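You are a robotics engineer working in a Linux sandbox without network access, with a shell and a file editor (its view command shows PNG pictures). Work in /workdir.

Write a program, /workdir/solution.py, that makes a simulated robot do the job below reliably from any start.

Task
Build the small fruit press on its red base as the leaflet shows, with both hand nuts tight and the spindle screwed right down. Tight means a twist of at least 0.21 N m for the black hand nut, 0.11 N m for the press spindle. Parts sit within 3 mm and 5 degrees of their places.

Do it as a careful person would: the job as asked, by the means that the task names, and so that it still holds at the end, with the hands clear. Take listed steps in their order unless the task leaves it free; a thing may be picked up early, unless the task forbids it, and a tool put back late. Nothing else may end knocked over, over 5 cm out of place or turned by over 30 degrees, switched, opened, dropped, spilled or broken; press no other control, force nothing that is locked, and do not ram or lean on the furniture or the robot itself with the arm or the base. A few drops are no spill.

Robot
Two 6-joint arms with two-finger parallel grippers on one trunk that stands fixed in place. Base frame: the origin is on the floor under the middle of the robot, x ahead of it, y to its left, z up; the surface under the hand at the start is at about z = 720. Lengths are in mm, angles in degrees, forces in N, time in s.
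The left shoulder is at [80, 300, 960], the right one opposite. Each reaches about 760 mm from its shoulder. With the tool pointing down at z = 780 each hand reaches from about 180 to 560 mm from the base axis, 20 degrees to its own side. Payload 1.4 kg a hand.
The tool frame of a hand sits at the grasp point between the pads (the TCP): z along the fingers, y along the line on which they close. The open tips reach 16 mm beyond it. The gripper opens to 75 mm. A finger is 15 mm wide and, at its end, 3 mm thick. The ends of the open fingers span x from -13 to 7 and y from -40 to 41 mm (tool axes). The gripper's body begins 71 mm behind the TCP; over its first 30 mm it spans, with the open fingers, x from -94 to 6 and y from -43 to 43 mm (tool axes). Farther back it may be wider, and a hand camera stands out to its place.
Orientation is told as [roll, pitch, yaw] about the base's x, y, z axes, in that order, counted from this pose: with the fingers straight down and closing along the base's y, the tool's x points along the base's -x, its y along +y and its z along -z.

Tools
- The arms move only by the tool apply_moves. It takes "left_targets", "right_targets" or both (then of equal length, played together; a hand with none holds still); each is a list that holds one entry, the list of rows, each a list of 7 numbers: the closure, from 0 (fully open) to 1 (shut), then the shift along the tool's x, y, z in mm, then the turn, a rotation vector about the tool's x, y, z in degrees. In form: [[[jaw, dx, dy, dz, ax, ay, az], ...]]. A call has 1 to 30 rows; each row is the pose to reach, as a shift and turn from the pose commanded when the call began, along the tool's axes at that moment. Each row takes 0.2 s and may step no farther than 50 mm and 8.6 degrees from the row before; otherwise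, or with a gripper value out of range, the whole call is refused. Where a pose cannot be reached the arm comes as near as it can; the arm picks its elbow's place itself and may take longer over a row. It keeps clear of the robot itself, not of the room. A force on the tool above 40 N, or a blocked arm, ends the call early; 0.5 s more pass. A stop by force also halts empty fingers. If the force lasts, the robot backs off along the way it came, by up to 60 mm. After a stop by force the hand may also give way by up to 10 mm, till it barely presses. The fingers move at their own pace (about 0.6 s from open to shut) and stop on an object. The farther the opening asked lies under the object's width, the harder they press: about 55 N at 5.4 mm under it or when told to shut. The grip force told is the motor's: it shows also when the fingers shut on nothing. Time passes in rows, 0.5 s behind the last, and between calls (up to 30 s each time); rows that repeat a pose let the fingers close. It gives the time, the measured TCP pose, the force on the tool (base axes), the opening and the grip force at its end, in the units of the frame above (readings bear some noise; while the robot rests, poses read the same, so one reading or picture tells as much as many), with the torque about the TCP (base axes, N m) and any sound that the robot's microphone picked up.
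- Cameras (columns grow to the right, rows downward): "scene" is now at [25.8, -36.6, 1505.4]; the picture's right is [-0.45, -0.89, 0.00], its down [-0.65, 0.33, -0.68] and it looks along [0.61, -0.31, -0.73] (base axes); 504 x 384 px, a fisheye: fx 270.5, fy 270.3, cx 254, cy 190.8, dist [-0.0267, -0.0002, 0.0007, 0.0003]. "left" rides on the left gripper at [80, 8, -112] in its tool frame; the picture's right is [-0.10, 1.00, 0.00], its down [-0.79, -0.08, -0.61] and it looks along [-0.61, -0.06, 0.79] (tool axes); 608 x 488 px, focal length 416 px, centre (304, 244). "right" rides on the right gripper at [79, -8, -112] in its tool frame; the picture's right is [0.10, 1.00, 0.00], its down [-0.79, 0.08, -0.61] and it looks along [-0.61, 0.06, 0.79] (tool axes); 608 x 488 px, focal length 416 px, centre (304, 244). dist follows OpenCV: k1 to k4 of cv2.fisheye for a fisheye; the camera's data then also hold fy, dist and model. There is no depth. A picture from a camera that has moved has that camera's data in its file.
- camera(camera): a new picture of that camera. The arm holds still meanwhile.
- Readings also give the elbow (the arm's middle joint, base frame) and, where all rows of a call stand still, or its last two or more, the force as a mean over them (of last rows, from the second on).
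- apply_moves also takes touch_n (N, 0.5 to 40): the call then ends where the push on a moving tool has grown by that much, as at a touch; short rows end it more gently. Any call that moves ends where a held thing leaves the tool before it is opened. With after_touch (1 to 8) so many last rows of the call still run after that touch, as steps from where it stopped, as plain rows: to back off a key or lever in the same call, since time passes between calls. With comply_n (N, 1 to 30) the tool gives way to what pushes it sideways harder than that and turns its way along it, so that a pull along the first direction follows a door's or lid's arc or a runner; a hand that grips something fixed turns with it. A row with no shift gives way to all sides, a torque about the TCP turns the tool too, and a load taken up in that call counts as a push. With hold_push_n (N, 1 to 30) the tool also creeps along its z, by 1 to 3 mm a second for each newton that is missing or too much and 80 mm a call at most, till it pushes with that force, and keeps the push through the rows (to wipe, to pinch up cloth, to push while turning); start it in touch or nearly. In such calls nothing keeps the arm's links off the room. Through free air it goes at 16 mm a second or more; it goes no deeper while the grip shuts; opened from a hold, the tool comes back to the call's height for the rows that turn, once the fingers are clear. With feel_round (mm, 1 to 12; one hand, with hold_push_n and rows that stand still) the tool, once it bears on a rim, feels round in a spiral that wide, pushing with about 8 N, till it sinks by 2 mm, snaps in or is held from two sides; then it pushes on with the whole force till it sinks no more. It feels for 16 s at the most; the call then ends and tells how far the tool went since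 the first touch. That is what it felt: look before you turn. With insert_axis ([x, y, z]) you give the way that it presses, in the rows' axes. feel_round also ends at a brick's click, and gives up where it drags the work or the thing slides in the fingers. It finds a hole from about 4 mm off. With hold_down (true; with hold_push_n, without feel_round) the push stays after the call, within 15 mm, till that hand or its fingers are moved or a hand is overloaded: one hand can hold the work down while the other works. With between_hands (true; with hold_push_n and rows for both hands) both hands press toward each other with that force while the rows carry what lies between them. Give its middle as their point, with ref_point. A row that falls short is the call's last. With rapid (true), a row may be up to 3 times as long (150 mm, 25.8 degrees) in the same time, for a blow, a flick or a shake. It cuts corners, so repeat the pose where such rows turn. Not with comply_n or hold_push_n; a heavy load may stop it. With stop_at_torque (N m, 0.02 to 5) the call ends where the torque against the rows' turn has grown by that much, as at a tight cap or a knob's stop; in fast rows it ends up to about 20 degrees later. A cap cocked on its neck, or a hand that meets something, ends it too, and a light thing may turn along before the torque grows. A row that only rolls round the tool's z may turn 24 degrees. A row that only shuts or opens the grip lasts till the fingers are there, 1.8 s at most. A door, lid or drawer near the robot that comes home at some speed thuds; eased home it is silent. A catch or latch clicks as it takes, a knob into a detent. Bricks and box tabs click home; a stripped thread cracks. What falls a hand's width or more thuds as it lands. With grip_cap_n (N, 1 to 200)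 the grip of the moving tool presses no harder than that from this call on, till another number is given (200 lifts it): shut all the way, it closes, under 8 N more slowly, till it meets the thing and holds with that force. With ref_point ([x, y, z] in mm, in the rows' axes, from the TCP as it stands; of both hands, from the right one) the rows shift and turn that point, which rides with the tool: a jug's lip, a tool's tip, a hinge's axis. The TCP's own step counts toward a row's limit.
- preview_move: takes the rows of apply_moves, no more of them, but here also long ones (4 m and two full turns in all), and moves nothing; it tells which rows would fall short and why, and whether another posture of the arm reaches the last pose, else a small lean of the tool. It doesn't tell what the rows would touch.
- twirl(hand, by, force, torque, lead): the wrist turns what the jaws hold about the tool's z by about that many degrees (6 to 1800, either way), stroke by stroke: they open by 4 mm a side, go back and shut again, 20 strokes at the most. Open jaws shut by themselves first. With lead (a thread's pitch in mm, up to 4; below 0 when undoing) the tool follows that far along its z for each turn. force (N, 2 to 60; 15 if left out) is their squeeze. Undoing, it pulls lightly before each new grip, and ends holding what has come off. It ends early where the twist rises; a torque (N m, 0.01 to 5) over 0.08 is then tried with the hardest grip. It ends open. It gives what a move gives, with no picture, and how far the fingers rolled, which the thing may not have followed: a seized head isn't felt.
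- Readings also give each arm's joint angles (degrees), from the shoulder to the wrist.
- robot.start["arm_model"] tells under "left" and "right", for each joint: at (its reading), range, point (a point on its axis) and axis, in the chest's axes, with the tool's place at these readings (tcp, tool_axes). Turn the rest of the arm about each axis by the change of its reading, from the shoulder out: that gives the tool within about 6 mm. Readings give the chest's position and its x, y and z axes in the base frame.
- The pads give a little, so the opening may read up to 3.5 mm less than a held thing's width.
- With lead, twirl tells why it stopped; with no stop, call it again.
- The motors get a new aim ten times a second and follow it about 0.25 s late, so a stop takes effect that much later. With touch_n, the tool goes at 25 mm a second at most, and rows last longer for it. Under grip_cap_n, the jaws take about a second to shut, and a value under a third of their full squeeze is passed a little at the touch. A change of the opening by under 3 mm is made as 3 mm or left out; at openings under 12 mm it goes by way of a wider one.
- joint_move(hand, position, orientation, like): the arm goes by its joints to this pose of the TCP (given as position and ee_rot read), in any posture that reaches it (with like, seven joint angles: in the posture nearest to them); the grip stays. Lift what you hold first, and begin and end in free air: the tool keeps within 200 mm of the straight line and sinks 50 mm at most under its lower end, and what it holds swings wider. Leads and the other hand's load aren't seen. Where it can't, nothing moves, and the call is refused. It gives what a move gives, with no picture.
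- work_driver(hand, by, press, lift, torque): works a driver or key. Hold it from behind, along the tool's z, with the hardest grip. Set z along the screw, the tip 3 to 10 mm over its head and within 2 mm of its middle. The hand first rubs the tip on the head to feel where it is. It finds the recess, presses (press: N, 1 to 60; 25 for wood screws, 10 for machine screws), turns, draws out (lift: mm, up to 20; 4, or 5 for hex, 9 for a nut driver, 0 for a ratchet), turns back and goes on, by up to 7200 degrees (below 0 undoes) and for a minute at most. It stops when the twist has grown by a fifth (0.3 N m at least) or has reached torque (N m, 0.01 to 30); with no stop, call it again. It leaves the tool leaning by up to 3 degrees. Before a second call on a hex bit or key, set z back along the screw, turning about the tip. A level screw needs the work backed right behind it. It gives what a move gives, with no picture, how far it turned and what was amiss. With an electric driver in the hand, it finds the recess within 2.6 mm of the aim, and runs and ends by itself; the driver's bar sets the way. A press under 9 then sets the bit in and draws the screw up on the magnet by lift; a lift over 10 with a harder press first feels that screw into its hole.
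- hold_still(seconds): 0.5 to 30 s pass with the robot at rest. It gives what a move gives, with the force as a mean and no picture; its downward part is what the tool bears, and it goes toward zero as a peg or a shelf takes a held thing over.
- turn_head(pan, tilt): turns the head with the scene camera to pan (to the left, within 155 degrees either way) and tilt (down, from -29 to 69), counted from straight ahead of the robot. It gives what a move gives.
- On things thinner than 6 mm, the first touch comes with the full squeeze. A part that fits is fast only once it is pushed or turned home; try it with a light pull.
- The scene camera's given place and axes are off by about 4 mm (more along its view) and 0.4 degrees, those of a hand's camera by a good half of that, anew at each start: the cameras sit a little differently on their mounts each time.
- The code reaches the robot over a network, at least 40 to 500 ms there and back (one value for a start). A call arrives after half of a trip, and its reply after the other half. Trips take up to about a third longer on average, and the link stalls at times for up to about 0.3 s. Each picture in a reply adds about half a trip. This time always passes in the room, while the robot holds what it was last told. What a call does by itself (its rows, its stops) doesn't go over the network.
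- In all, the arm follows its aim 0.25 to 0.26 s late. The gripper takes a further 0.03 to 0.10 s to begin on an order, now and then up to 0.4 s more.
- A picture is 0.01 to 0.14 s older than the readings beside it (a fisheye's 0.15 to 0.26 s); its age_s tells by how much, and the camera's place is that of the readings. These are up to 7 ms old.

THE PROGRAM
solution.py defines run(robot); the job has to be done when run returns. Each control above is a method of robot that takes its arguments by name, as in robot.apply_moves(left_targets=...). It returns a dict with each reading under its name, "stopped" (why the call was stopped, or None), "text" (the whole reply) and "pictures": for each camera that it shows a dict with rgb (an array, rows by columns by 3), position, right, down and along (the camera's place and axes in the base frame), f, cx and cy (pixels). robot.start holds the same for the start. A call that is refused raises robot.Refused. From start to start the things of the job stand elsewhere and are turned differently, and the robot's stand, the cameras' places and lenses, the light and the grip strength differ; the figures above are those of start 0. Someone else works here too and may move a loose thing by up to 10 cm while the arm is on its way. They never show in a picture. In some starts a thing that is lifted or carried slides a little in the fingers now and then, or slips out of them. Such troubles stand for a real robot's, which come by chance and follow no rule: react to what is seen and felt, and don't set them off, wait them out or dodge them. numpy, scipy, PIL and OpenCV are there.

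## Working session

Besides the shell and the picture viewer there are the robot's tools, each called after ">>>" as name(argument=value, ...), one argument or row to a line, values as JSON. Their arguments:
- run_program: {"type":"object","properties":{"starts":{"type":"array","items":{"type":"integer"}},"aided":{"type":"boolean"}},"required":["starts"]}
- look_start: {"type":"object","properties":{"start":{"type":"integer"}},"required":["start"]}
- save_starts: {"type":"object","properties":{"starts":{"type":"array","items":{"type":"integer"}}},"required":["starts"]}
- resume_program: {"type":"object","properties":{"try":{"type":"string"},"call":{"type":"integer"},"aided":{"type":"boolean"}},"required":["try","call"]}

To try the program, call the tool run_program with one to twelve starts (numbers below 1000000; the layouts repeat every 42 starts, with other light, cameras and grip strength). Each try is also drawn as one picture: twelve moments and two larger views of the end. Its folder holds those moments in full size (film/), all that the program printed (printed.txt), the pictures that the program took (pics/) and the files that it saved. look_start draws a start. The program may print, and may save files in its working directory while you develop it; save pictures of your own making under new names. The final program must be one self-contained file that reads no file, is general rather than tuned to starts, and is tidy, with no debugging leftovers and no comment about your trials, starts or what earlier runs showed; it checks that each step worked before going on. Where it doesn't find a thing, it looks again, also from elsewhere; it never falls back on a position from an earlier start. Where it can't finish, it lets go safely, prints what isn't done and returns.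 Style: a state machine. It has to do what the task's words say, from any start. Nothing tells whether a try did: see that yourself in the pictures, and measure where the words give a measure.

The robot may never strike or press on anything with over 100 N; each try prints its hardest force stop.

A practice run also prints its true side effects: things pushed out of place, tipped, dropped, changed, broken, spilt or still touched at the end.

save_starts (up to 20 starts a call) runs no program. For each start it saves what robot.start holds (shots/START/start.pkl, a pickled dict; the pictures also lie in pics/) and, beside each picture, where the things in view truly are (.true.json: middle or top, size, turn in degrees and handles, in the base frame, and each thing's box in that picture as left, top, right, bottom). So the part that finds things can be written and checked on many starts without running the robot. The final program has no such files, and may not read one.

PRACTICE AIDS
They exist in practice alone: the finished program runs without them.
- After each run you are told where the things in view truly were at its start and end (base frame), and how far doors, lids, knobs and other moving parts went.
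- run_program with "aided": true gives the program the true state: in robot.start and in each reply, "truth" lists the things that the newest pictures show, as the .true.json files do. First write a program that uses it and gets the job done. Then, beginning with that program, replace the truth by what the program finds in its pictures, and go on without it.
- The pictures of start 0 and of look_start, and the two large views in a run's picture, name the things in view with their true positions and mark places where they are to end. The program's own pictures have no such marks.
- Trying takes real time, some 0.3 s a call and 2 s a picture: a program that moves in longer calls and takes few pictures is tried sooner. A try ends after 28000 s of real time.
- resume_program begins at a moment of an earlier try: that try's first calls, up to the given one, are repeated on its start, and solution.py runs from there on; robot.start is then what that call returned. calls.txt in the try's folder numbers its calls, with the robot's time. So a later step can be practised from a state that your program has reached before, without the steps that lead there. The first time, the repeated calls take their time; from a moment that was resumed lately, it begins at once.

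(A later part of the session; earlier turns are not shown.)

```bash
cd /workdir; cat src/h_hand.py
```

```text
# ---------------------------------------------------------------- taking and placing

def fit_thing(arm, view, thing, sigma, reach=0):
    """Fits a thing that stands in the room; reach is how many pixels from its known place it is sought."""
    placed = inv(arm.eye) @ thing.frame
    fit, sought = (Fit(view, [thing.shape], lambda x: [placed @ twist(x)], sigma, arm.screens([thing])) for _ in range(2))
    fit.refine()
    if reach:
        sought.search(reach)
        fit = max(fit, sought.refine((3, 2)).refine(), key=lambda one: 3 * one.found[0] - 2 * one.expected[0])
    LOG('  fit', thing.name, fit.x, fit.found, fit.share)
    SHOW(thing.name, view, fit)
    return fit


def update(arm, thing, sigma, reach):
    """Looks where exactly a thing is. One that is hidden, or held by the other hand, need not be made out."""
    fit = fit_thing(arm, arm.look(), thing, sigma, reach)
    if fit.found[0] >= 15 and fit.share[0] > 0.58:
        thing.frame = thing.frame @ twist(fit.x)
    elif fit.expected[0] >= 20 and thing is not arm.partner.load:
        raise Trouble(f"the {thing.name} is not where it was")


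def look_at_load(arm, view):
    """Measures how the load lies in the hand, where it may have slid down and tipped."""
    hand, screens, sag = inv(arm.calibration.mount), arm.screens([arm.load]), KINDS[arm.load.name].sag

    def about(motion, sigma):
        return Fit(view, [arm.load.shape], lambda x: [hand @ twist(x) @ twist(motion) @ arm.as_taken], sigma, screens)

    def moved(fit):
        return untwist(inv(hand) @ fit.scene(fit.x)[0] @ inv(arm.as_taken))

    def merit(fit):
        shift, turn = np.linalg.norm(moved(fit).reshape(2, 3), axis=1)
        rise = arm.tool[2, :3] @ carry(inv(hand) @ fit.scene(fit.x)[0], arm.grip.frame[:3, 3])
        doubt = 10 * min((shift / 3.5) ** 2 + turn / 5, 1) + 0.2 * shift + 0.3 * turn + 5 * max(rise - 2.5, 0)
        return 3 * fit.found[0] - 2 * fit.expected[0] - doubt

    def slide(down, tip=0, roll=0):
        return untwist(pose(9 * Z - down * unit(arm.tool[2, :3] * (1, 0, 1))) @ twist((0, 0, 0, roll, tip, 0)) @ pose(-9 * Z))

    def likeliest(downs, tips):
        wide = about(np.zeros(6), [8, 0.4, 15, sag, 6, 0.25])
        rolls = range(-2 * int(sag), 2 * int(sag) + 1, 3)
        wide.search(4, [slide(*start) for start in itertools.product(downs, tips, rolls)])
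        return wide.x

    def best(starts):
        return max((about(start, [1.5, 0.4, 1.5, sag, 2, 0.25]).refine() for start in starts), key=merit)

    fit = best([slide(down) for down in range(-6, 25, 2)] + [likeliest(range(-6, 25, 4), range(-9, 10, 3))])
    if fit.share[0] < 0.9:
        cells = itertools.product(np.arange(-24, 23, 4).reshape(4, 3) + 2, np.arange(-18, 19, 3.3).reshape(3, 4))
        fit = max(fit, best(likeliest(*cell) for cell in cells), key=merit)
    motion = moved(fit)
    arm.in_hand = twist(motion) @ arm.as_taken
    LOG('  load', arm.load.name, motion, fit.found, fit.share, 'op', arm.opening); SHOW('load', view, fit)
    if np.abs(motion).max() > 3:
        arm.as_taken = arm.in_hand
        LOG('SLID')


def grips(arm):
    return arm.grip.width - 4.5 < arm.opening < arm.grip.width + 2.5


def holds_badly(arm, seat):
    """Tells if the load has slid so far in the fingers that it had better be taken anew for this seat."""
    shift, turn = np.linalg.norm(untwist(arm.in_hand @ arm.grip.frame).reshape(2, 3), axis=1)
    return shift > 9 or turn > 7 or arm.reach(holding_at(arm, seat, (KINDS[arm.load.name].rim + 7) * Z))[1] < -2


def check_load(arm, seat):
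    look_at_load(arm, arm.look())
    if holds_badly(arm, seat):
        raise Trouble(f"the {arm.load.name} has slid in the fingers")


def take(plan):
    arm, thing, grip = plan.arm, plan.thing, plan.grip
    thing.frame, arm.grip = thing.frame @ upright(0, 0, 0, plan.turn), grip
    spin = 0.01 if KINDS[thing.name].turns == ROUND else 3
    doubt = np.array([6, 6, 6, 2.5, 2.5, spin] if thing.fallen else [10, 10, 3.5, 0.7, 0.7, spin])
    arm.snags.append(arm.reach(thing.frame @ grip.frame)[0])
    arm.set_opening(grip.width + grip.spare + APPROACH_PLAY)
    arm.travel(arm.back_from(thing.frame @ grip.frame, 110, 8))
    update(arm, thing, doubt, 25)
    arm.go(arm.back_from(thing.frame @ grip.frame, 38))
    update(arm, thing, np.minimum(0.6 * doubt, [2.5, 2.5, 2.5, 1.5, 1.5, 1]), 6)
    arm.settle(thing.frame @ grip.frame, 1.0, 12)
    error = untwist(inv(arm.tool) @ thing.frame @ grip.frame)
    LOG('  grasp err', untwist(inv(thing.frame @ grip.frame) @ arm.tool))
    arm.set_opening(0, grip_cap_n=200)
    LOG('  opening', arm.opening)
    if not grips(arm):
        raise Trouble(f"the fingers missed the {thing.name}")
    arm.snags.pop()
    arm.load, arm.origin = thing, arm.tool
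    arm.in_hand = arm.as_taken = twist(error * (1, 0, 1, 0, 1, 0)) @ inv(grip.frame)


def present(arm, rate, dice):
    """Holds the load out to the other arm. Gives that arm's plan for it."""
    thing = arm.load
    look_at_load(arm, arm.look())
    shown, plan = plan_meeting(arm, meeting_poses(arm, dice), thing, arm.in_hand, arm.grip.width, *rate(arm.partner))
    LOG('MEET', arm.side, plan.merit, plan.grip and (plan.grip.width, plan.grip.tilt, shown[:3, 3], lean_of(shown)))
    if plan.merit < -40:
        raise Trouble(f"the {thing.name} can't be passed to the other hand")
    arm.travel(shown)
    look_at_load(arm, arm.look())
    thing.frame = arm.tool @ arm.in_hand
    return plan


def offset_from(arm, seat):
    """Where the load is, in its seat's axes."""
    return untwist(inv(seat) @ arm.tool @ arm.in_hand)


def holding_at(arm, seat, offset):
    """The tool's frame that puts the load at this offset, a shift with or without a turn, from its seat."""
    return seat @ twist(np.r_[offset, 0, 0, 0]) @ inv(arm.in_hand)


def hover(arm, seat, height):
    """Brings the load to this height over its seat and lines it up by the camera. Gives the last view."""
    arm.travel(arm.column(holding_at(arm, seat, height * Z)))
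    for _ in range(3):
        view = arm.look()
        look_at_load(arm, view)
        arm.sight_base(view)
        rise = offset_from(arm, seat)[2]
        LOG('  hover', offset_from(arm, seat))
        if rise < height + 25:
            return view
        frames = np.array([holding_at(arm, seat, level * Z) for level in np.arange(rise, height, -8)])
        arm.settle(frames[(arm.reach(frames)[1] > -1).argmax()], 1.2)
        arm.go(holding_at(arm, seat, (height + 6) * Z), 7)
    raise Trouble(f"the {arm.load.name} does not come down to its place")


def cross_check(arm, seat):
    """Lets the other hand's camera see how the load stands over the base, if that hand can get there."""
    helper, thing = arm.partner, arm.load
    thing.frame, origin = arm.tool @ arm.in_hand, thing.frame
    spot = seat[:3, 3] + (50 * helper.outward * Y if thing.name == "crossbar" else 20 * Z)
    with contextlib.suppress(Trouble):
        helper.travel(helper.lookout(spot, -10 * helper.outward, 35, 280))
        view = helper.look()
        if helper.sight_base(view):
            fit = fit_thing(helper, view, thing, [2, 2, 1.5, 0.7, 0.7, 0.01 if KINDS[thing.name].turns == ROUND else 0.7])
            if fit.found[0] >= 20 and fit.share[0] > 0.65:
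                arm.bias = thing.frame @ twist(fit.x) @ inv(thing.frame) @ arm.bias
    helper.park()
    thing.frame = origin


class Opening:
    """Where an opening may lie about its supposed place, given the landings that missed it."""

    MARKS = np.linspace(-4, 4, 41)

    def __init__(self, play):
        self.play = play
        self.odds = (2 + self.MARKS[:, None] ** 2 + self.MARKS ** 2) ** -2.5

    def hits(self, places, axis, blur):
        return 1 / (1 + np.exp((np.abs(np.subtract.outer(places, self.MARKS)) - self.play[axis]) / blur))

    def aim(self):
        chance = self.hits(self.MARKS, 0, 0.3) @ self.odds @ self.hits(self.MARKS, 1, 0.3)
        return self.MARKS[list(np.unravel_index(chance.argmax(), chance.shape))]

    def missed(self, place):
        self.odds *= 1 - 0.9 * np.outer(self.hits(place[0], 0, 0.18), self.hits(place[1], 1, 0.18))


def bear_on(arm, seat, offsets, forces):
    """Leads the load through offsets from its seat while its foot pushes with these forces, in the seat's axes."""
    arm.bear([holding_at(arm, seat, offset) for offset in offsets], arm.in_hand[:3, 3], np.dot(forces, seat[:3, :3].T))
    return offset_from(arm, seat)


def creep(arm, seat, step, force, end, lean=(0, 0, 0)):
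    """Edges the load on by steps under a steady force, till it is at the end or goes no further."""
    here = first = offset_from(arm, seat)[:3]
    way, stalls = unit(step), 0
    while here @ way < end and stalls < 2:
        anchor = np.where(force, here, first)
        offsets = [(*(anchor + share * step), *lean) for share in (0.5, 1, 1)]
        before, here = here, bear_on(arm, seat, offsets, force)[:3]
        stalls = 0 if (here - before) @ way > 0.25 * step @ way else stalls + 1
        LOG('   creep', here, arm.force)
    return here


def press(arm, seat):
    """Lowers the load, as it lies, till it bears on something. Tells how high it stays."""
    return creep(arm, seat, -4 * Z, -1.5 * Z, 6)[2]


def lift_to(arm, seat, offset):
    """Takes the load off what it bears on, and brings it to this offset in free air."""
    here = offset_from(arm, seat)
    if here[2] < offset[2] - 4:
        arm.go(holding_at(arm, seat, (*here[:2], offset[2], *here[3:])), 5, free=False)
    arm.settle(holding_at(arm, seat, offset), 1.0, 7, 3)


def peck(arm, seat, place, rim, rub=0.0):
    """Sets the load down lightly at this place, and rubs it to and fro along the seat's y with this force."""
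    lift_to(arm, seat, (*place, rim + 7))
    rows = [(5, 0, 0), (2.5, 0, 0), (0, 0, 0), (-2, 0, 1), (-3.5, 0, 2)]
    if rub:
        rows += [(-3.5, share * rub, 3) for share in (0.5, 1, 1, 0, -1, -1, 0, 0.5, 0)]
    bear_on(arm, seat, [(*place, rim + rise) for rise, _, _ in rows], [(0, y, -z) for _, y, z in rows])


def insert(arm, seat, rub=0.0):
    """Tries the load on its seat's opening till it sinks in, and presses it home."""
    kind = KINDS[arm.load.name]
    opening = Opening(kind.play)
    for attempt in range(1, 25):
        aim = opening.aim()
        peck(arm, seat, aim, kind.rim, rub * (attempt > 1))
        LOG('  peck', aim, offset_from(arm, seat), arm.force)
        height = press(arm, seat)
        if height < min(kind.rim - 6, 10):
            return
        if height > kind.rim + 8:
            raise Trouble(f"something lies in the way of the {arm.load.name}")
        opening.missed(aim)
        if attempt % 4 == 0 or height < kind.rim - 5:
            lift_to(arm, seat, (*aim, kind.rim + 8))
            check_load(arm, seat)
    raise Trouble(f"the {arm.load.name} does not go in")


def centre(arm, seat):
    """Eases a load that has play in its seat to the middle of it, where it stays just clear of the bottom."""
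    height = offset_from(arm, seat)[2] + 1.5
    for turn in range(9):
        arm.go(holding_at(arm, seat, height * Z), 3)
        if turn % 4 == 0:
            view = arm.look()
            look_at_load(arm, view)
            arm.sight_base(view)
        here = offset_from(arm, seat)
        LOG('  centre', here)
        if np.linalg.norm(here[:2]) < 0.6 + 0.1 * turn and here[2] < height + 1.5:
            return


def rock_in(arm, seat, across, way):
    """Sets the stave down leaning, so that one corner dips into the pocket, slides it along the seat's y
    till that corner meets the wall, and rights it. Tells if it has sunk in."""
    rim, lean, shove = KINDS["stave"].rim, -5.0 * way * X, 2.5 * way * Y - 3 * Z
    lift_to(arm, seat, (across, -6 * way, rim + 8, *lean))
    LOG('  start', offset_from(arm, seat))
    rows = ((5.5, 0), (3, 0), (1, 0), (-1, 1), (-2, 2), (-2, 3))
    bear_on(arm, seat, [(across, -6 * way, rim + rise, *lean) for rise, _ in rows], [-force * Z for _, force in rows])
    corner = creep(arm, seat, 3 * way * Y, shove, 7, lean)
    if abs(corner[0]) > 15:
        raise Trouble("the stave does not meet its pocket")
    if corner[1] * way >= 7:
        return False
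    shares = np.linspace(0.2, 1, 5)
    bear_on(arm, seat, [(*(corner + share * (way * Y - 4 * Z)), *(1 - share) * lean) for share in shares], shove)
    LOG('  righted', offset_from(arm, seat))
    return press(arm, seat) < rim - 12


def insert_stave(arm, seat):
    """Rocks the stave into its pocket. It slides forward or sideways: drawn backward, it would lift off."""
    forward = arm.tool[:3, 2] @ seat[:3, 1]
    for attempt, across in enumerate((0, 0, 2, -2, 1, -1, 3.5, -3.5) if arm.grip.width > 20 else (0, 0, 1)):
        sunk = rock_in(arm, seat, across, np.sign(forward) if abs(forward) > 0.2 else (-1) ** attempt)
        LOG('  rock', attempt, offset_from(arm, seat), arm.force)
        if sunk:
            return
        lift_to(arm, seat, (KINDS["stave"].rim + 8) * Z)
        check_load(arm, seat)
    raise Trouble("the stave does not go in")


def release(arm):
    arm.relax()
    arm.load.frame = arm.tool @ arm.in_hand
    arm.load = None
    arm.set_opening(arm.grip.width + arm.grip.spare)
    arm.back_off()


def put_back(arm):
    """Lays the load down as it was found."""
    arm.travel(arm.column(arm.origin, 30))
    arm.go(shifted(arm.origin, 2 * Z), 6)
    release(arm)


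def set_down(arm, place):
    """Stands the load on a flat place, or the spindle in its holder."""
    thing = arm.load
    if thing.name == "spindle":
        hover(arm, place, KINDS["spindle"].rim + 9)
        insert(arm, place)
    else:
        hover(arm, place, 12)
        lift_to(arm, place, 8 * Z)
        press(arm, place)
    release(arm)
    thing.frame = upright(*thing.frame[:2, 3], place[2, 3], yaw_of(thing.frame))
```

```bash
cd /workdir; cat src/g_plan.py src/c_parts.py
```

```text
# ---------------------------------------------------------------- ways to hold the parts

HALVES = (0, 180)
ROUND = tuple(range(0, 360, 12))
APPROACH_PLAY = 12.0
FINGERTIP = np.array([1.0, 0, 15.5])


class Grip:
    """The fingertips go depth beyond a point of the part and close along the part's y, turned by yaw.

    They let go by opening spare more than the width. Steep tilts and long levers are worth avoiding.
    """

    def __init__(self, point, depth, yaw, width, spare, tilt, roll=0):
        rotation = rot(roll * X) @ heading(yaw, tilt)
        self.frame = pose(np.asarray(point, float) - rotation @ (FINGERTIP - depth * Z), rotation)
        self.tilt, self.width, self.spare = tilt, width, spare
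        self.cost = 0.06 * tilt + 0.12 * abs(point[0]) + 0.04 * point[2] + 0.25 * max(tilt + point[2] / 2 - 68, tilt - 38, 0)


class Kind:
    """A sort of part: its shape, the turns that leave it the same, and its grips.

    It is lifted straight by lift where it is taken, and lowered straight by drop to its seat.
    If it misses the seat's opening by more than play, it comes to rest rim above the seat.
    In the fingers it may sag sideways by about sag degrees.
    Pinches are grips from any side, by which one hand takes it only to pass it to the other.
    """

    def __init__(self, shape, turns, holds, pinches, lift, drop, rim, play, sag=0.3):
        self.shape, self.turns, self.lift, self.drop, self.rim, self.play = shape, turns, lift, drop, rim, play
        self.sag, self.pinches = sag, []
        self.grips = [Grip(*hold, tilt) for hold in holds for tilt in range(0, 55, 5)]
        for (point, depth, yaw, width, roll), tilt in itertools.product(pinches, range(0, 360, 15)):
            grip, balls = Grip(point, depth, yaw, width, 8, tilt, roll), hand_balls(width + 4)
            grip.cost = 0.05 * np.linalg.norm(point - shape.middle) - 0.3 * depth
            if (shape.distance(carry(grip.frame, balls[:, :3])) > balls[:, 3] - 3).all():
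                self.pinches.append(grip)


STAVE_HOLDS = [((0, 0, 92), 8, 0, 31, 4), ((0, 0, 72), 9, 0, 31, 4), ((0, 0, 86), 9, 90, 12, 6), ((0, 0, 72), 9, 90, 12, 6)]
STAVE_PINCHES = [((0, 0, z), depth, yaw, width, 0) for z in range(15, 80, 15)
                 for depth, yaw, width in ((2, 0, 31), (7, 0, 31), (7, 90, 12))]
BAR_HOLDS = [((x, 0, 9), 4, 0, 34, 10) for x in range(-24, 25, 12)]
BAR_PINCHES = [((x, 0, 9), 4, 0, width, roll) for x in (-85, -50, 50, 85) for width, roll in ((34, 0), (18, 90), (18, -90))]
SPINDLE_PINCHES = [((0, 0, z), 4, yaw, 12, 0) for z in (15, 28, 40) for yaw in range(0, 180, 15)]
KINDS = {
    "stave": Kind(make_stave(), HALVES, STAVE_HOLDS, STAVE_PINCHES, 70, 100, 22.3, (1.4, 0.3)),
    "hoop": Kind(make_hoop(), ROUND, [((0, 68.6, 5), 0, yaw, 16, 6) for yaw in HALVES],
                 [((0, 68.6, z), 0, yaw, 16, 0) for z in (5, 17.5) for yaw in HALVES], 30, 40, 17, (2, 2), 3),
    "plunger": Kind(make_plunger(), ROUND, [((0, 0, 116), 8, 0, 28, 10)],
                    [((0, 0, z), 8, 0, 28, 0) for z in (45, 65, 85)], 30, 115, 23, (2, 2)),
    "cap": Kind(make_cap(), ROUND, [((0, 0, 7), 3, 0, 30, 10)],
                [((0, 0, 7), depth, 0, 30, 0) for depth in (0, 3)], 25, 25, 9.7, (1, 1)),
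    "crossbar": Kind(make_bar(), HALVES, BAR_HOLDS, BAR_PINCHES, 30, 40, 25.6, (0.9, 0.9)),
    "nut": Kind(make_nut(), ROUND, [((0, 0, 13), 6, 0, 32, 10)],
                [((0, 0, 13), depth, 0, 32, 0) for depth in (0, 3)], 25, 25, 8.3, (1, 1)),
    "spindle": Kind(make_spindle(), HALVES, [((0, 0, HANDLE), 8, 0, 28, 10)], SPINDLE_PINCHES, 40, 40, 22.7, (0.5, 0.5)),
}


def rate_holds(arm, frames, grips, rise, ignore, extra=0.0):
    """How well the arm can hold the part at each frame with each grip, there and raised by rise.

    Postures like those in which it has lately failed count less.
    """
    merits = np.full((len(frames), len(grips)), -np.inf)
    tools = np.array([[frame @ grip.frame for grip in grips] for frame in frames])
    facing = wrap(np.degrees(np.arctan2(-tools[..., 0, 1], tools[..., 1, 1])) - arm.bearing(tools[..., :3, 3]))
    rows, columns = np.nonzero((np.abs(facing) < 112) & (tools[..., 2, 2] < -0.3))
    if not len(rows):
        return merits
    joints, slack = arm.reach(tools[rows, columns])
    slack = np.minimum(slack, arm.reach(pose(rise * Z) @ tools[rows, columns])[1])
    openings, costs = np.array([(grip.width + grip.spare + extra, grip.cost) for grip in grips])[columns].T
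    for snag in arm.snags:
        costs += 15 * np.exp(-((joints - snag) ** 2).sum(1) / 600)
    for opening in set(openings[slack > 1]):
        some = (slack > 1) & (openings == opening)
        room = arm.clearance(joints[some], opening, ignore, laden=False)
        merits[rows[some], columns[some]] = (0.7 * np.minimum(room, 8) + 3 * np.minimum(room - 2, 0) - costs[some]
                                             + 0.3 * np.minimum(slack[some], 18) + 0.4 * np.minimum(slack[some] - 9, 0)
                                             - 0.015 * np.abs(facing[rows[some], columns[some]]))
    return merits


def spun(frame, turns):
    return [frame @ upright(0, 0, 0, turn) for turn in turns]


class Plan:
    """Which arm takes a thing by which grip, how the thing is turned for that, and where it brings it.

    That is its seat, if the plan is final; else a place on the way, or None for the other hand.
    """

    def __init__(self, merit, arm, thing, grip=None, turn=0, seat=None, final=False):
        self.merit, self.arm, self.thing, self.grip = merit, arm, thing, grip
        self.turn, self.seat, self.final = turn, seat, final


def rate_picks(arm, thing):
    kind = KINDS[thing.name]
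    return rate_holds(arm, spun(thing.frame, kind.turns), kind.grips, kind.lift, [thing], APPROACH_PLAY)


def rate_places(arm, thing, seats, ignore=()):
    kind = KINDS[thing.name]
    return seats, rate_holds(arm, seats, kind.grips, kind.drop, [thing, *ignore])


def rate_turns(arm, thing, seat, sweep):
    """Rates the thing's turns on a thread by how well the arm can turn it on by this sweep from each."""
    point, count = seat[:3, 3], sweep // 10
    seats, merits = rate_places(arm, thing, spun(upright(*point, arm.bearing(point)), range(80, -81, -10)))
    return seats[:-count], np.array([merits[first:first + count + 1].min(0) for first in range(len(seats) - count)])


def best_plan(arm, thing, picks, seats, places):
    kind = KINDS[thing.name]
    total = picks.max(0) + places.max(0)
    grip = total.argmax()
    turn, seat = kind.turns[picks[:, grip].argmax()], seats[places[:, grip].argmax()]
    return Plan(total[grip], arm, thing, kind.grips[grip], turn, seat, True)


def best_of(plans):
    return max(plans, key=lambda plan: plan.merit)


def plan_move(arms, thing, rate):
    """The best way for one of the arms to bring the thing to one of the places that rate(arm) tells."""
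    return best_of(best_plan(arm, thing, rate_picks(arm, thing), *rate(arm)) for arm in arms)


def plan_shift(arms, thing, rate):
    """The best way to stand the thing on a free place from which it is easier to bring to its seat."""
    room, kind, plans = arms[0].room, KINDS[thing.name], [Plan(-np.inf, arms[0], thing)]
    rated, picks, origin = {arm: rate(arm) for arm in arms}, [rate_picks(arm, thing) for arm in arms], thing.frame
    for place in room.flat_places:
        if room.clearance(carry(place, kind.shape.points + 14 * Z)).min() > 8:
            plan = best_of(best_plan(arm, thing, pick, *rate_places(arm, thing, spun(place, range(0, 360, 30))))
                           for arm, pick in zip(arms, picks))
            thing.frame = place
            plan.merit, plan.final = min(plan.merit, plan_move(arms, thing, rated.get).merit) - 5, False
            thing.frame = origin
            plans.append(plan)
    return best_of(plans)


def plan_strokes(arms, thing, seat):
    """The best way for one of the arms to go on turning a thing that is on its thread, and the sweep of its strokes."""
    steepness = np.array([[-0.1 * grip.tilt for grip in KINDS[thing.name].grips]])
    choices = [(best_plan(arm, thing, steepness, *rate_turns(arm, thing, seat, sweep)), sweep)
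               for arm in arms for sweep in (60, 90, 120, 140)]
    return max(choices, key=lambda choice: choice[0].merit + 0.1 * choice[1])


def hand_gaps(kind, held, width):
    """How far a second hand, at each turn and grip, stays from the hand in which the part lies as held tells."""
    first, turns = make_hand(width), np.array(spun(held, kind.turns))
    first.solids += make_gripper(width + 8).solids
    gaps = []
    for grip in kind.grips:
        wide = hand_balls(grip.width + grip.spare + APPROACH_PLAY)
        balls = np.vstack([hand_balls(grip.width), wide, wide - (0, 0, 50, 0)])
        points = np.array([carry(turn @ grip.frame, balls[:, :3]) for turn in turns])
        gaps.append((first.distance(points.reshape(-1, 3), 70.0).reshape(len(turns), -1) - balls[:, 3]).min(1))
    return np.transpose(gaps)


def points_inward(arm, tools):
    return tools[..., :3, 2] @ unit(X - arm.outward * Y - Z) > 0.3


def meeting_poses(arm, dice):
    """Joint vectors that bring the hand, turned in all sorts of ways, between the arms and well over the press."""
    tools = np.tile(np.eye(4), (3000, 1, 1))
    tools[:, :3, :3] = Rotation.from_quat(dice.normal(size=(len(tools), 4))).as_matrix()
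    tools[:, :3, 3] = (380, 0, TABLE + 290) + dice.uniform(-1, 1, (len(tools), 3)) * (70, 90, 40)
    joints, slack = arm.reach(tools[points_inward(arm, tools)])
    return joints[(slack > 12) & (arm.clearance(joints, laden=False) > 35)]


def plan_meeting(giver, poses, thing, held, width, seats, places):
    """Where the giver shows a thing that lies in its hand as held tells, and the other arm's plan from there."""
    taker, kind = giver.partner, KINDS[thing.name]
    gaps = hand_gaps(kind, held, width)
    worth = places.max(0) + 0.6 * np.minimum(gaps, 10) + 5 * np.minimum(gaps - 2, 0)
    turns, grips = np.unravel_index(np.argsort(-worth, axis=None)[:16], worth.shape)
    offers = np.array([held @ upright(0, 0, 0, kind.turns[t]) @ kind.grips[g].frame for t, g in zip(turns, grips)])
    tools = giver.calibration.true(poses)[:, None] @ offers
    rows, columns = np.nonzero(points_inward(taker, tools))
    plan, shown = Plan(-np.inf, taker, thing), None
    if len(rows):
        joints, slack = taker.reach(tools[rows, columns])
        slack = np.minimum(slack, taker.reach(tools[rows, columns] @ pose(-70 * Z))[1])
        merits = worth[turns, grips][columns] + 0.4 * np.minimum(slack, 15) + 3 * np.minimum(slack - 4, 0)
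        merits -= 2 * (tools[rows, columns, 2, 2] + (giver.calibration.true(poses)[rows, 2, 2]))
        for best in np.argsort(-merits)[:12]:
            turn, grip = turns[columns[best]], grips[columns[best]]
            body = giver.body(poses[rows[best]], width)
            if (taker.clearance(joints[best], kind.grips[grip].width + 8, [thing], others=[body])[0] > 0
                    and giver.room.clearance(carry(body.frame @ held, kind.shape.points), [thing]).min() > 25):
                seat = seats[places[:, grip].argmax()]
                plan = Plan(merits[best] - 12, taker, thing, kind.grips[grip], kind.turns[turn], seat, True)
                shown = body.frame
                break
    return shown, plan


def plan_relay(giver, thing, rate, dice):
    """The best way for the giver to take the thing so that the other arm can take it over."""
    kind = KINDS[thing.name]
    picks = rate_holds(giver, spun(thing.frame, kind.turns), kind.pinches, kind.lift, [thing], APPROACH_PLAY)
    plans = [Plan(-np.inf, giver, thing)]
    if picks.max() > -30:
        poses, places = meeting_poses(giver, dice), rate(giver.partner)
        for index in np.argsort(-picks.max(0))[:24]:
            grip, merit = kind.pinches[index], picks[:, index].max()
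            if merit + 8 > best_of(plans).merit:
                merit += plan_meeting(giver, poses, thing, inv(grip.frame), grip.width, *places)[1].merit
                plans.append(Plan(merit, giver, thing, grip, kind.turns[picks[:, index].argmax()]))
    return best_of(plans)


def resting_place(arm):
    """Where the arm can stand its load for a new grip: a stave on a block of a rack, the spindle in its holder,
    all else where a part has stood."""
    thing, room = arm.load, arm.room
    spots = {"stave": [rack.frame @ pose((SLOT_STEP * block + shift, 0, 26)) for rack in room.named("rack")
                       for block in (-1.5, -0.5, 0.5, 1.5) for shift in (0, -4, 4)],
             "spindle": [holder.frame for holder in room.named("holder")]}.get(thing.name, room.flat_places)
    places = [place for spot in spots for place in spun(spot, range(0, 360, 30))]
    joints, slack = arm.reach(np.array(places) @ inv(arm.in_hand))
    skin = np.array([carry(place, thing.shape.points + 14 * Z) for place in places])
    merits = (np.minimum(slack, 12) + np.minimum(arm.clearance(joints, arm.opening + 18, laden=False), 12)
              + 2 * np.minimum(room.clearance(skin, [thing, *room.named("holder")]).min(1), 12))
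    return places[merits.argmax()]


def plan_staves(arms, staves, pockets):
    """Shares out the staves among the pockets, which are filled in the given order; a plan for each pocket."""
    room, kind = arms[0].room, KINDS["stave"]
    picks = [[rate_picks(arm, stave) for arm in arms] for stave in staves]
    present, table = list(room.things), []
    for pocket in pockets:
        places = [rate_places(arm, staves[0], spun(pocket, HALVES), staves) for arm in arms]
        table.append([best_of(best_plan(arm, stave, pick, *place) for arm, pick, place in zip(arms, own, places))
                      for stave, own in zip(staves, picks)])
        room.things.append(Thing("stave", kind.shape, pocket))
    room.things[:] = present
    risks = np.exp(np.maximum([[plan.merit for plan in row] for row in table], -100) / -10)
    return [table[i][j] for i, j in zip(*linear_sum_assignment(risks))]


# ---------------------------------------------------------------- the kit (each frame at the part's foot)

TABLE = 720.0
FLOOR = 26.0
POCKET_RADIUS = 64.0
POST = 105.0
SHOULDER = 175.0
STEM_TOP = 129.3
BAR_HEIGHT = 18.0
HANDLE = 63.0
SLOT_STEP = 43.0
SLOTS = [pose((SLOT_STEP * slot, 0, 8)) for slot in range(-2, 3)]


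def make_base():
    shape = Shape()
    for angle in range(0, 360, 36):
        frame = upright(0, 0, 0, angle)
        out, along = frame[:3, 0], frame[:3, 1]
        for radius, way in ((54.3, 1), (56.5, -1), (71.55, 1), (73.6, -1)):
            shape.line(*carry(frame, [(radius, -15, 49.2), (radius, 15, 49.2)]), way * out, LIGHTER, 7)
        shape.line(*carry(frame, [(54.65, -15, 25.05), (54.65, 15, 25.05)]), Z, DARKER, 5)
        for sign, (width, way) in itertools.product((1, -1), ((15.7, 1), (18.35, -1))):
            ends = carry(frame, [(59, sign * width, 47), (70, sign * width, 47)])
            shape.line(*ends, sign * way * along, LIGHTER, 3)
        for sign in (1, -1):
            shape.box(frame @ pose((POCKET_RADIUS, sign * 17.0, 0)), 9, 1.33, 20, 47)
            shape.box(frame @ pose((POCKET_RADIUS + sign * 8.6, 0, 0)), 1.05, 15.6, 20, 49.2)
    shape.circle((0, 0, 37.15), 89, ANY, 72)
    shape.circle((0, 0, 37.15), 84.7, LIGHTER, 72, inside=False)
    shape.tube(84.7, 89, 18, 37.15)
    shape.box(pose((-97, 0, 0)), 11.5, 12.5, 18, 35.5)
    shape.rectangle(pose((0, 0, 18.15)), 94.55, 124.05, ANY, (16, 20))
    shape.box(np.eye(4), 94.55, 124.05, 0, 18.15)
    for y in (POST, -POST):
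        shape.outline((0, y, 28), (0, y, 172), 8.67, DARKER, 22)
        shape.circle((0, y, 174.05), 8.67, DARKER, 12)
        shape.outline((0, y, 178), (0, y, 198), 4.95, ANY, 5)
        shape.circle((0, y, 200.45), 4.95, ANY, 8)
        shape.drum(0, y, 8.67, 18, 174.05)
        shape.drum(0, y, 4.95, 174.05, 200.45)
    return shape


def make_stave():
    shape = Shape()
    for a, b in itertools.product((1, -1), repeat=2):
        shape.line((a * 5.9, b * 15.45, 0), (a * 5.9, b * 15.45, 94.6), ANY, ANY, 20)
        shape.line((a * 5.9, b * 15.45, 94.6), (a * 3.1, b * 15.45, 100), ANY, ANY, 4)
    for a in (1, -1):
        for x, z in ((5.9, 94.6), (3.1, 100), (5.9, 0)):
            shape.line((a * x, -15.45, z), (a * x, 15.45, z), ANY, ANY, 7)
        for x, z in ((3.1, 100), (5.9, 0)):
            shape.line((-x, a * 15.45, z), (x, a * 15.45, z), ANY, ANY, 4)
    shape.hull([(a * x, b * 15.45, z) for a in (1, -1) for b in (1, -1) for x, z in ((5.9, 0), (5.9, 94.6), (3.1, 100))])
    return shape


def make_rack():
    shape = Shape()
    ends = [-105] + [SLOT_STEP * slot + side * 6.5 for slot in range(-2, 3) for side in (-1, 1)] + [105]
    for low, high in zip(ends[::2], ends[1::2]):
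        block = pose(((low + high) / 2, 0, 26))
        shape.rectangle(block, (high - low) / 2, 21, LIGHTER, (4, 6))
        shape.box(block, (high - low) / 2, 21, -18, 0)
    shape.box(np.eye(4), 105, 22, 0, 8)
    return shape


def make_full_rack():
    shape, stave = make_rack(), make_stave()
    for slot in SLOTS:
        shape.add(carry(slot, stave.points), stave.tangents, stave.sides, ANY)
        shape.box(slot, 5.9, 15.45, 0, 97)
    return shape


def make_hoop():
    shape = Shape()
    shape.circle((0, 0, 20), 76.5, DARKER, 60)
    shape.circle((0, 0, 0), 76.5, ANY, 60)
    shape.circle((0, 0, 20), 60.8, ANY, 60, inside=False)
    shape.circle((0, 0, 0), 74, ANY, 60, inside=False)
    shape.tube(60.8, 76.5, 15, 20)
    shape.tube(73.8, 76.5, 0, 20)
    return shape


def make_plunger():
    shape = Shape()
    for radius, z, count in ((52, 2.5, 40), (52, 15.6, 40), (50, 17.7, 40), (13.9, 17.7, 16), (13.9, STEM_TOP, 20),
                             (6.2, STEM_TOP, 12), (4.8, 139, 12)):
        shape.circle((0, 0, z), radius, ANY, count)
    shape.outline((0, 0, 18), (0, 0, STEM_TOP), 13.9, ANY, 24)
    shape.outline((0, 0, STEM_TOP), (0, 0, 137.5), 6.2, ANY, 3)
    shape.drum(0, 0, 52, 0, 15.6)
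    shape.drum(0, 0, 13.9, 15.6, STEM_TOP)
    shape.drum(0, 0, 6.2, STEM_TOP, 137.5)
    return shape


def make_cap():
    shape = Shape()
    shape.circle((0, 0, 0), 15, ANY, 32)
    shape.circle((0, 0, 0), 6.8, ANY, 20)
    shape.circle((0, 0, 14), 14.1, ANY, 32)
    shape.outline((0, 0, 0), (0, 0, 13), 15, ANY, 5)
    shape.drum(0, 0, 15, 0, 13.2)
    return shape


def make_bar():
    shape = Shape()
    shape.rectangle(pose((0, 0, BAR_HEIGHT)), 122, 16.85, ANY, (40, 8))
    shape.rectangle(pose(0.8 * Z), 122, 16.85, ANY, (40, 8))
    for x, radius in ((POST, 5.45), (-POST, 5.45), (0, 6.45)):
        shape.circle((x, 0, BAR_HEIGHT), radius, DARKER, 16)
    shape.box(np.eye(4), 122, 17, 0, BAR_HEIGHT)
    return shape


def make_nut():
    shape = Shape()
    shape.circle((0, 0, 6), 16, ANY, 32)
    shape.circle((0, 0, 20), 15.9, ANY, 32)
    shape.circle((0, 0, 20), 5.1, ANY, 16)
    shape.circle((0, 0, 0), 5.1, ANY, 16)
    shape.circle((0, 0, 0), 11, ANY, 24)
    shape.outline((0, 0, 6), (0, 0, 20), 16, DARKER, 5)
    shape.drum(0, 0, 16, 6, 20)
    shape.drum(0, 0, 11, 0, 6)
    return shape


def make_spindle():
    shape = Shape()
    for radius, z, count in ((5.3, 0.3, 12), (14, 53.8, 24), (14, 70.4, 12), (12.4, 71.5, 16)):
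        shape.circle((0, 0, z), radius, ANY, count)
    shape.outline((0, 0, 53.8), (0, 0, 70.4), 14, DARKER, 6)
    shape.outline((0, 0, 3), (0, 0, 54), 5.9, ANY, 12)
    for sign in (1, -1):
        shape.outline((sign * 14, 0, HANDLE), (sign * 34.5, 0, HANDLE), 5.6, DARKER, 8)
        shape.circle((sign * 36, 0, HANDLE), 5.1, DARKER, 14, axes=rot(90 * Y))
    shape.drum(0, 0, 14, 53.8, 70.4)
    shape.drum(0, 0, 12.4, 70.4, 71.5)
    shape.drum(0, 0, 5.6, 0.3, 53.8)
    shape.hull([(x, 5.3 * y, HANDLE + 5.3 * z) for y, z, _ in compass(np.arange(0, 360, 30)) for x in (-36, 36)])
    return shape


def make_holder():
    shape = Shape()
    shape.drum(0, 0, 16, 0, 25)
    return shape


def make_fingers(opening):
    """The fingers' outline, as the hand's own camera sees it, in the tool's frame."""
    shape = Shape()
    for sign in (1, -1):
        tip, knee, root, back_tip, back_root = (
            (x, sign * (opening / 2 + y), z) for x, y, z in
            ((6.3, 2.4, 15), (6.3, 7.45, -12.67), (6.3, 22.26, -48), (-9.5, 0.5, 15), (-47, 1.75, -33)))
        shape.line(tip, knee, -sign * Y, DARKER, 10)
        shape.line(knee, root, -sign * Y, DARKER, 14)
        shape.line(back_tip, back_root, sign * Y, DARKER, 14)
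    return shape


def finger_sections(opening):
    """For each finger, the corners of its cross-sections from the tip back."""
    sections = ((15.5, -8.5, 2.4), (-12.7, -31, 7.5), (-48, -64, 22.3), (-64, -74, 23))
    return np.array([[[(x, sign * (opening / 2 + y), z) for x, y in ((6.3, 0), (6.3, thick), (back, thick), (back, 0))]
                      for z, back, thick in sections] for sign in (1, -1)])


def make_gripper(opening):
    shape = Shape()
    for finger in finger_sections(opening):
        shape.hull(finger[:2].reshape(-1, 3))
        shape.hull(finger[1:].reshape(-1, 3))
    shape.box(pose((-42, 0, 0)), 52, 45, -100, -60)
    return shape


def make_hand(opening):
    """The gripper with its wrist and its camera."""
    shape = make_gripper(opening)
    shape.capsule((-44, 0, -115), (-44, 0, -170), 42)
    shape.capsule((0, 0, -130), (84, 0, -118), 20)
    return shape
```

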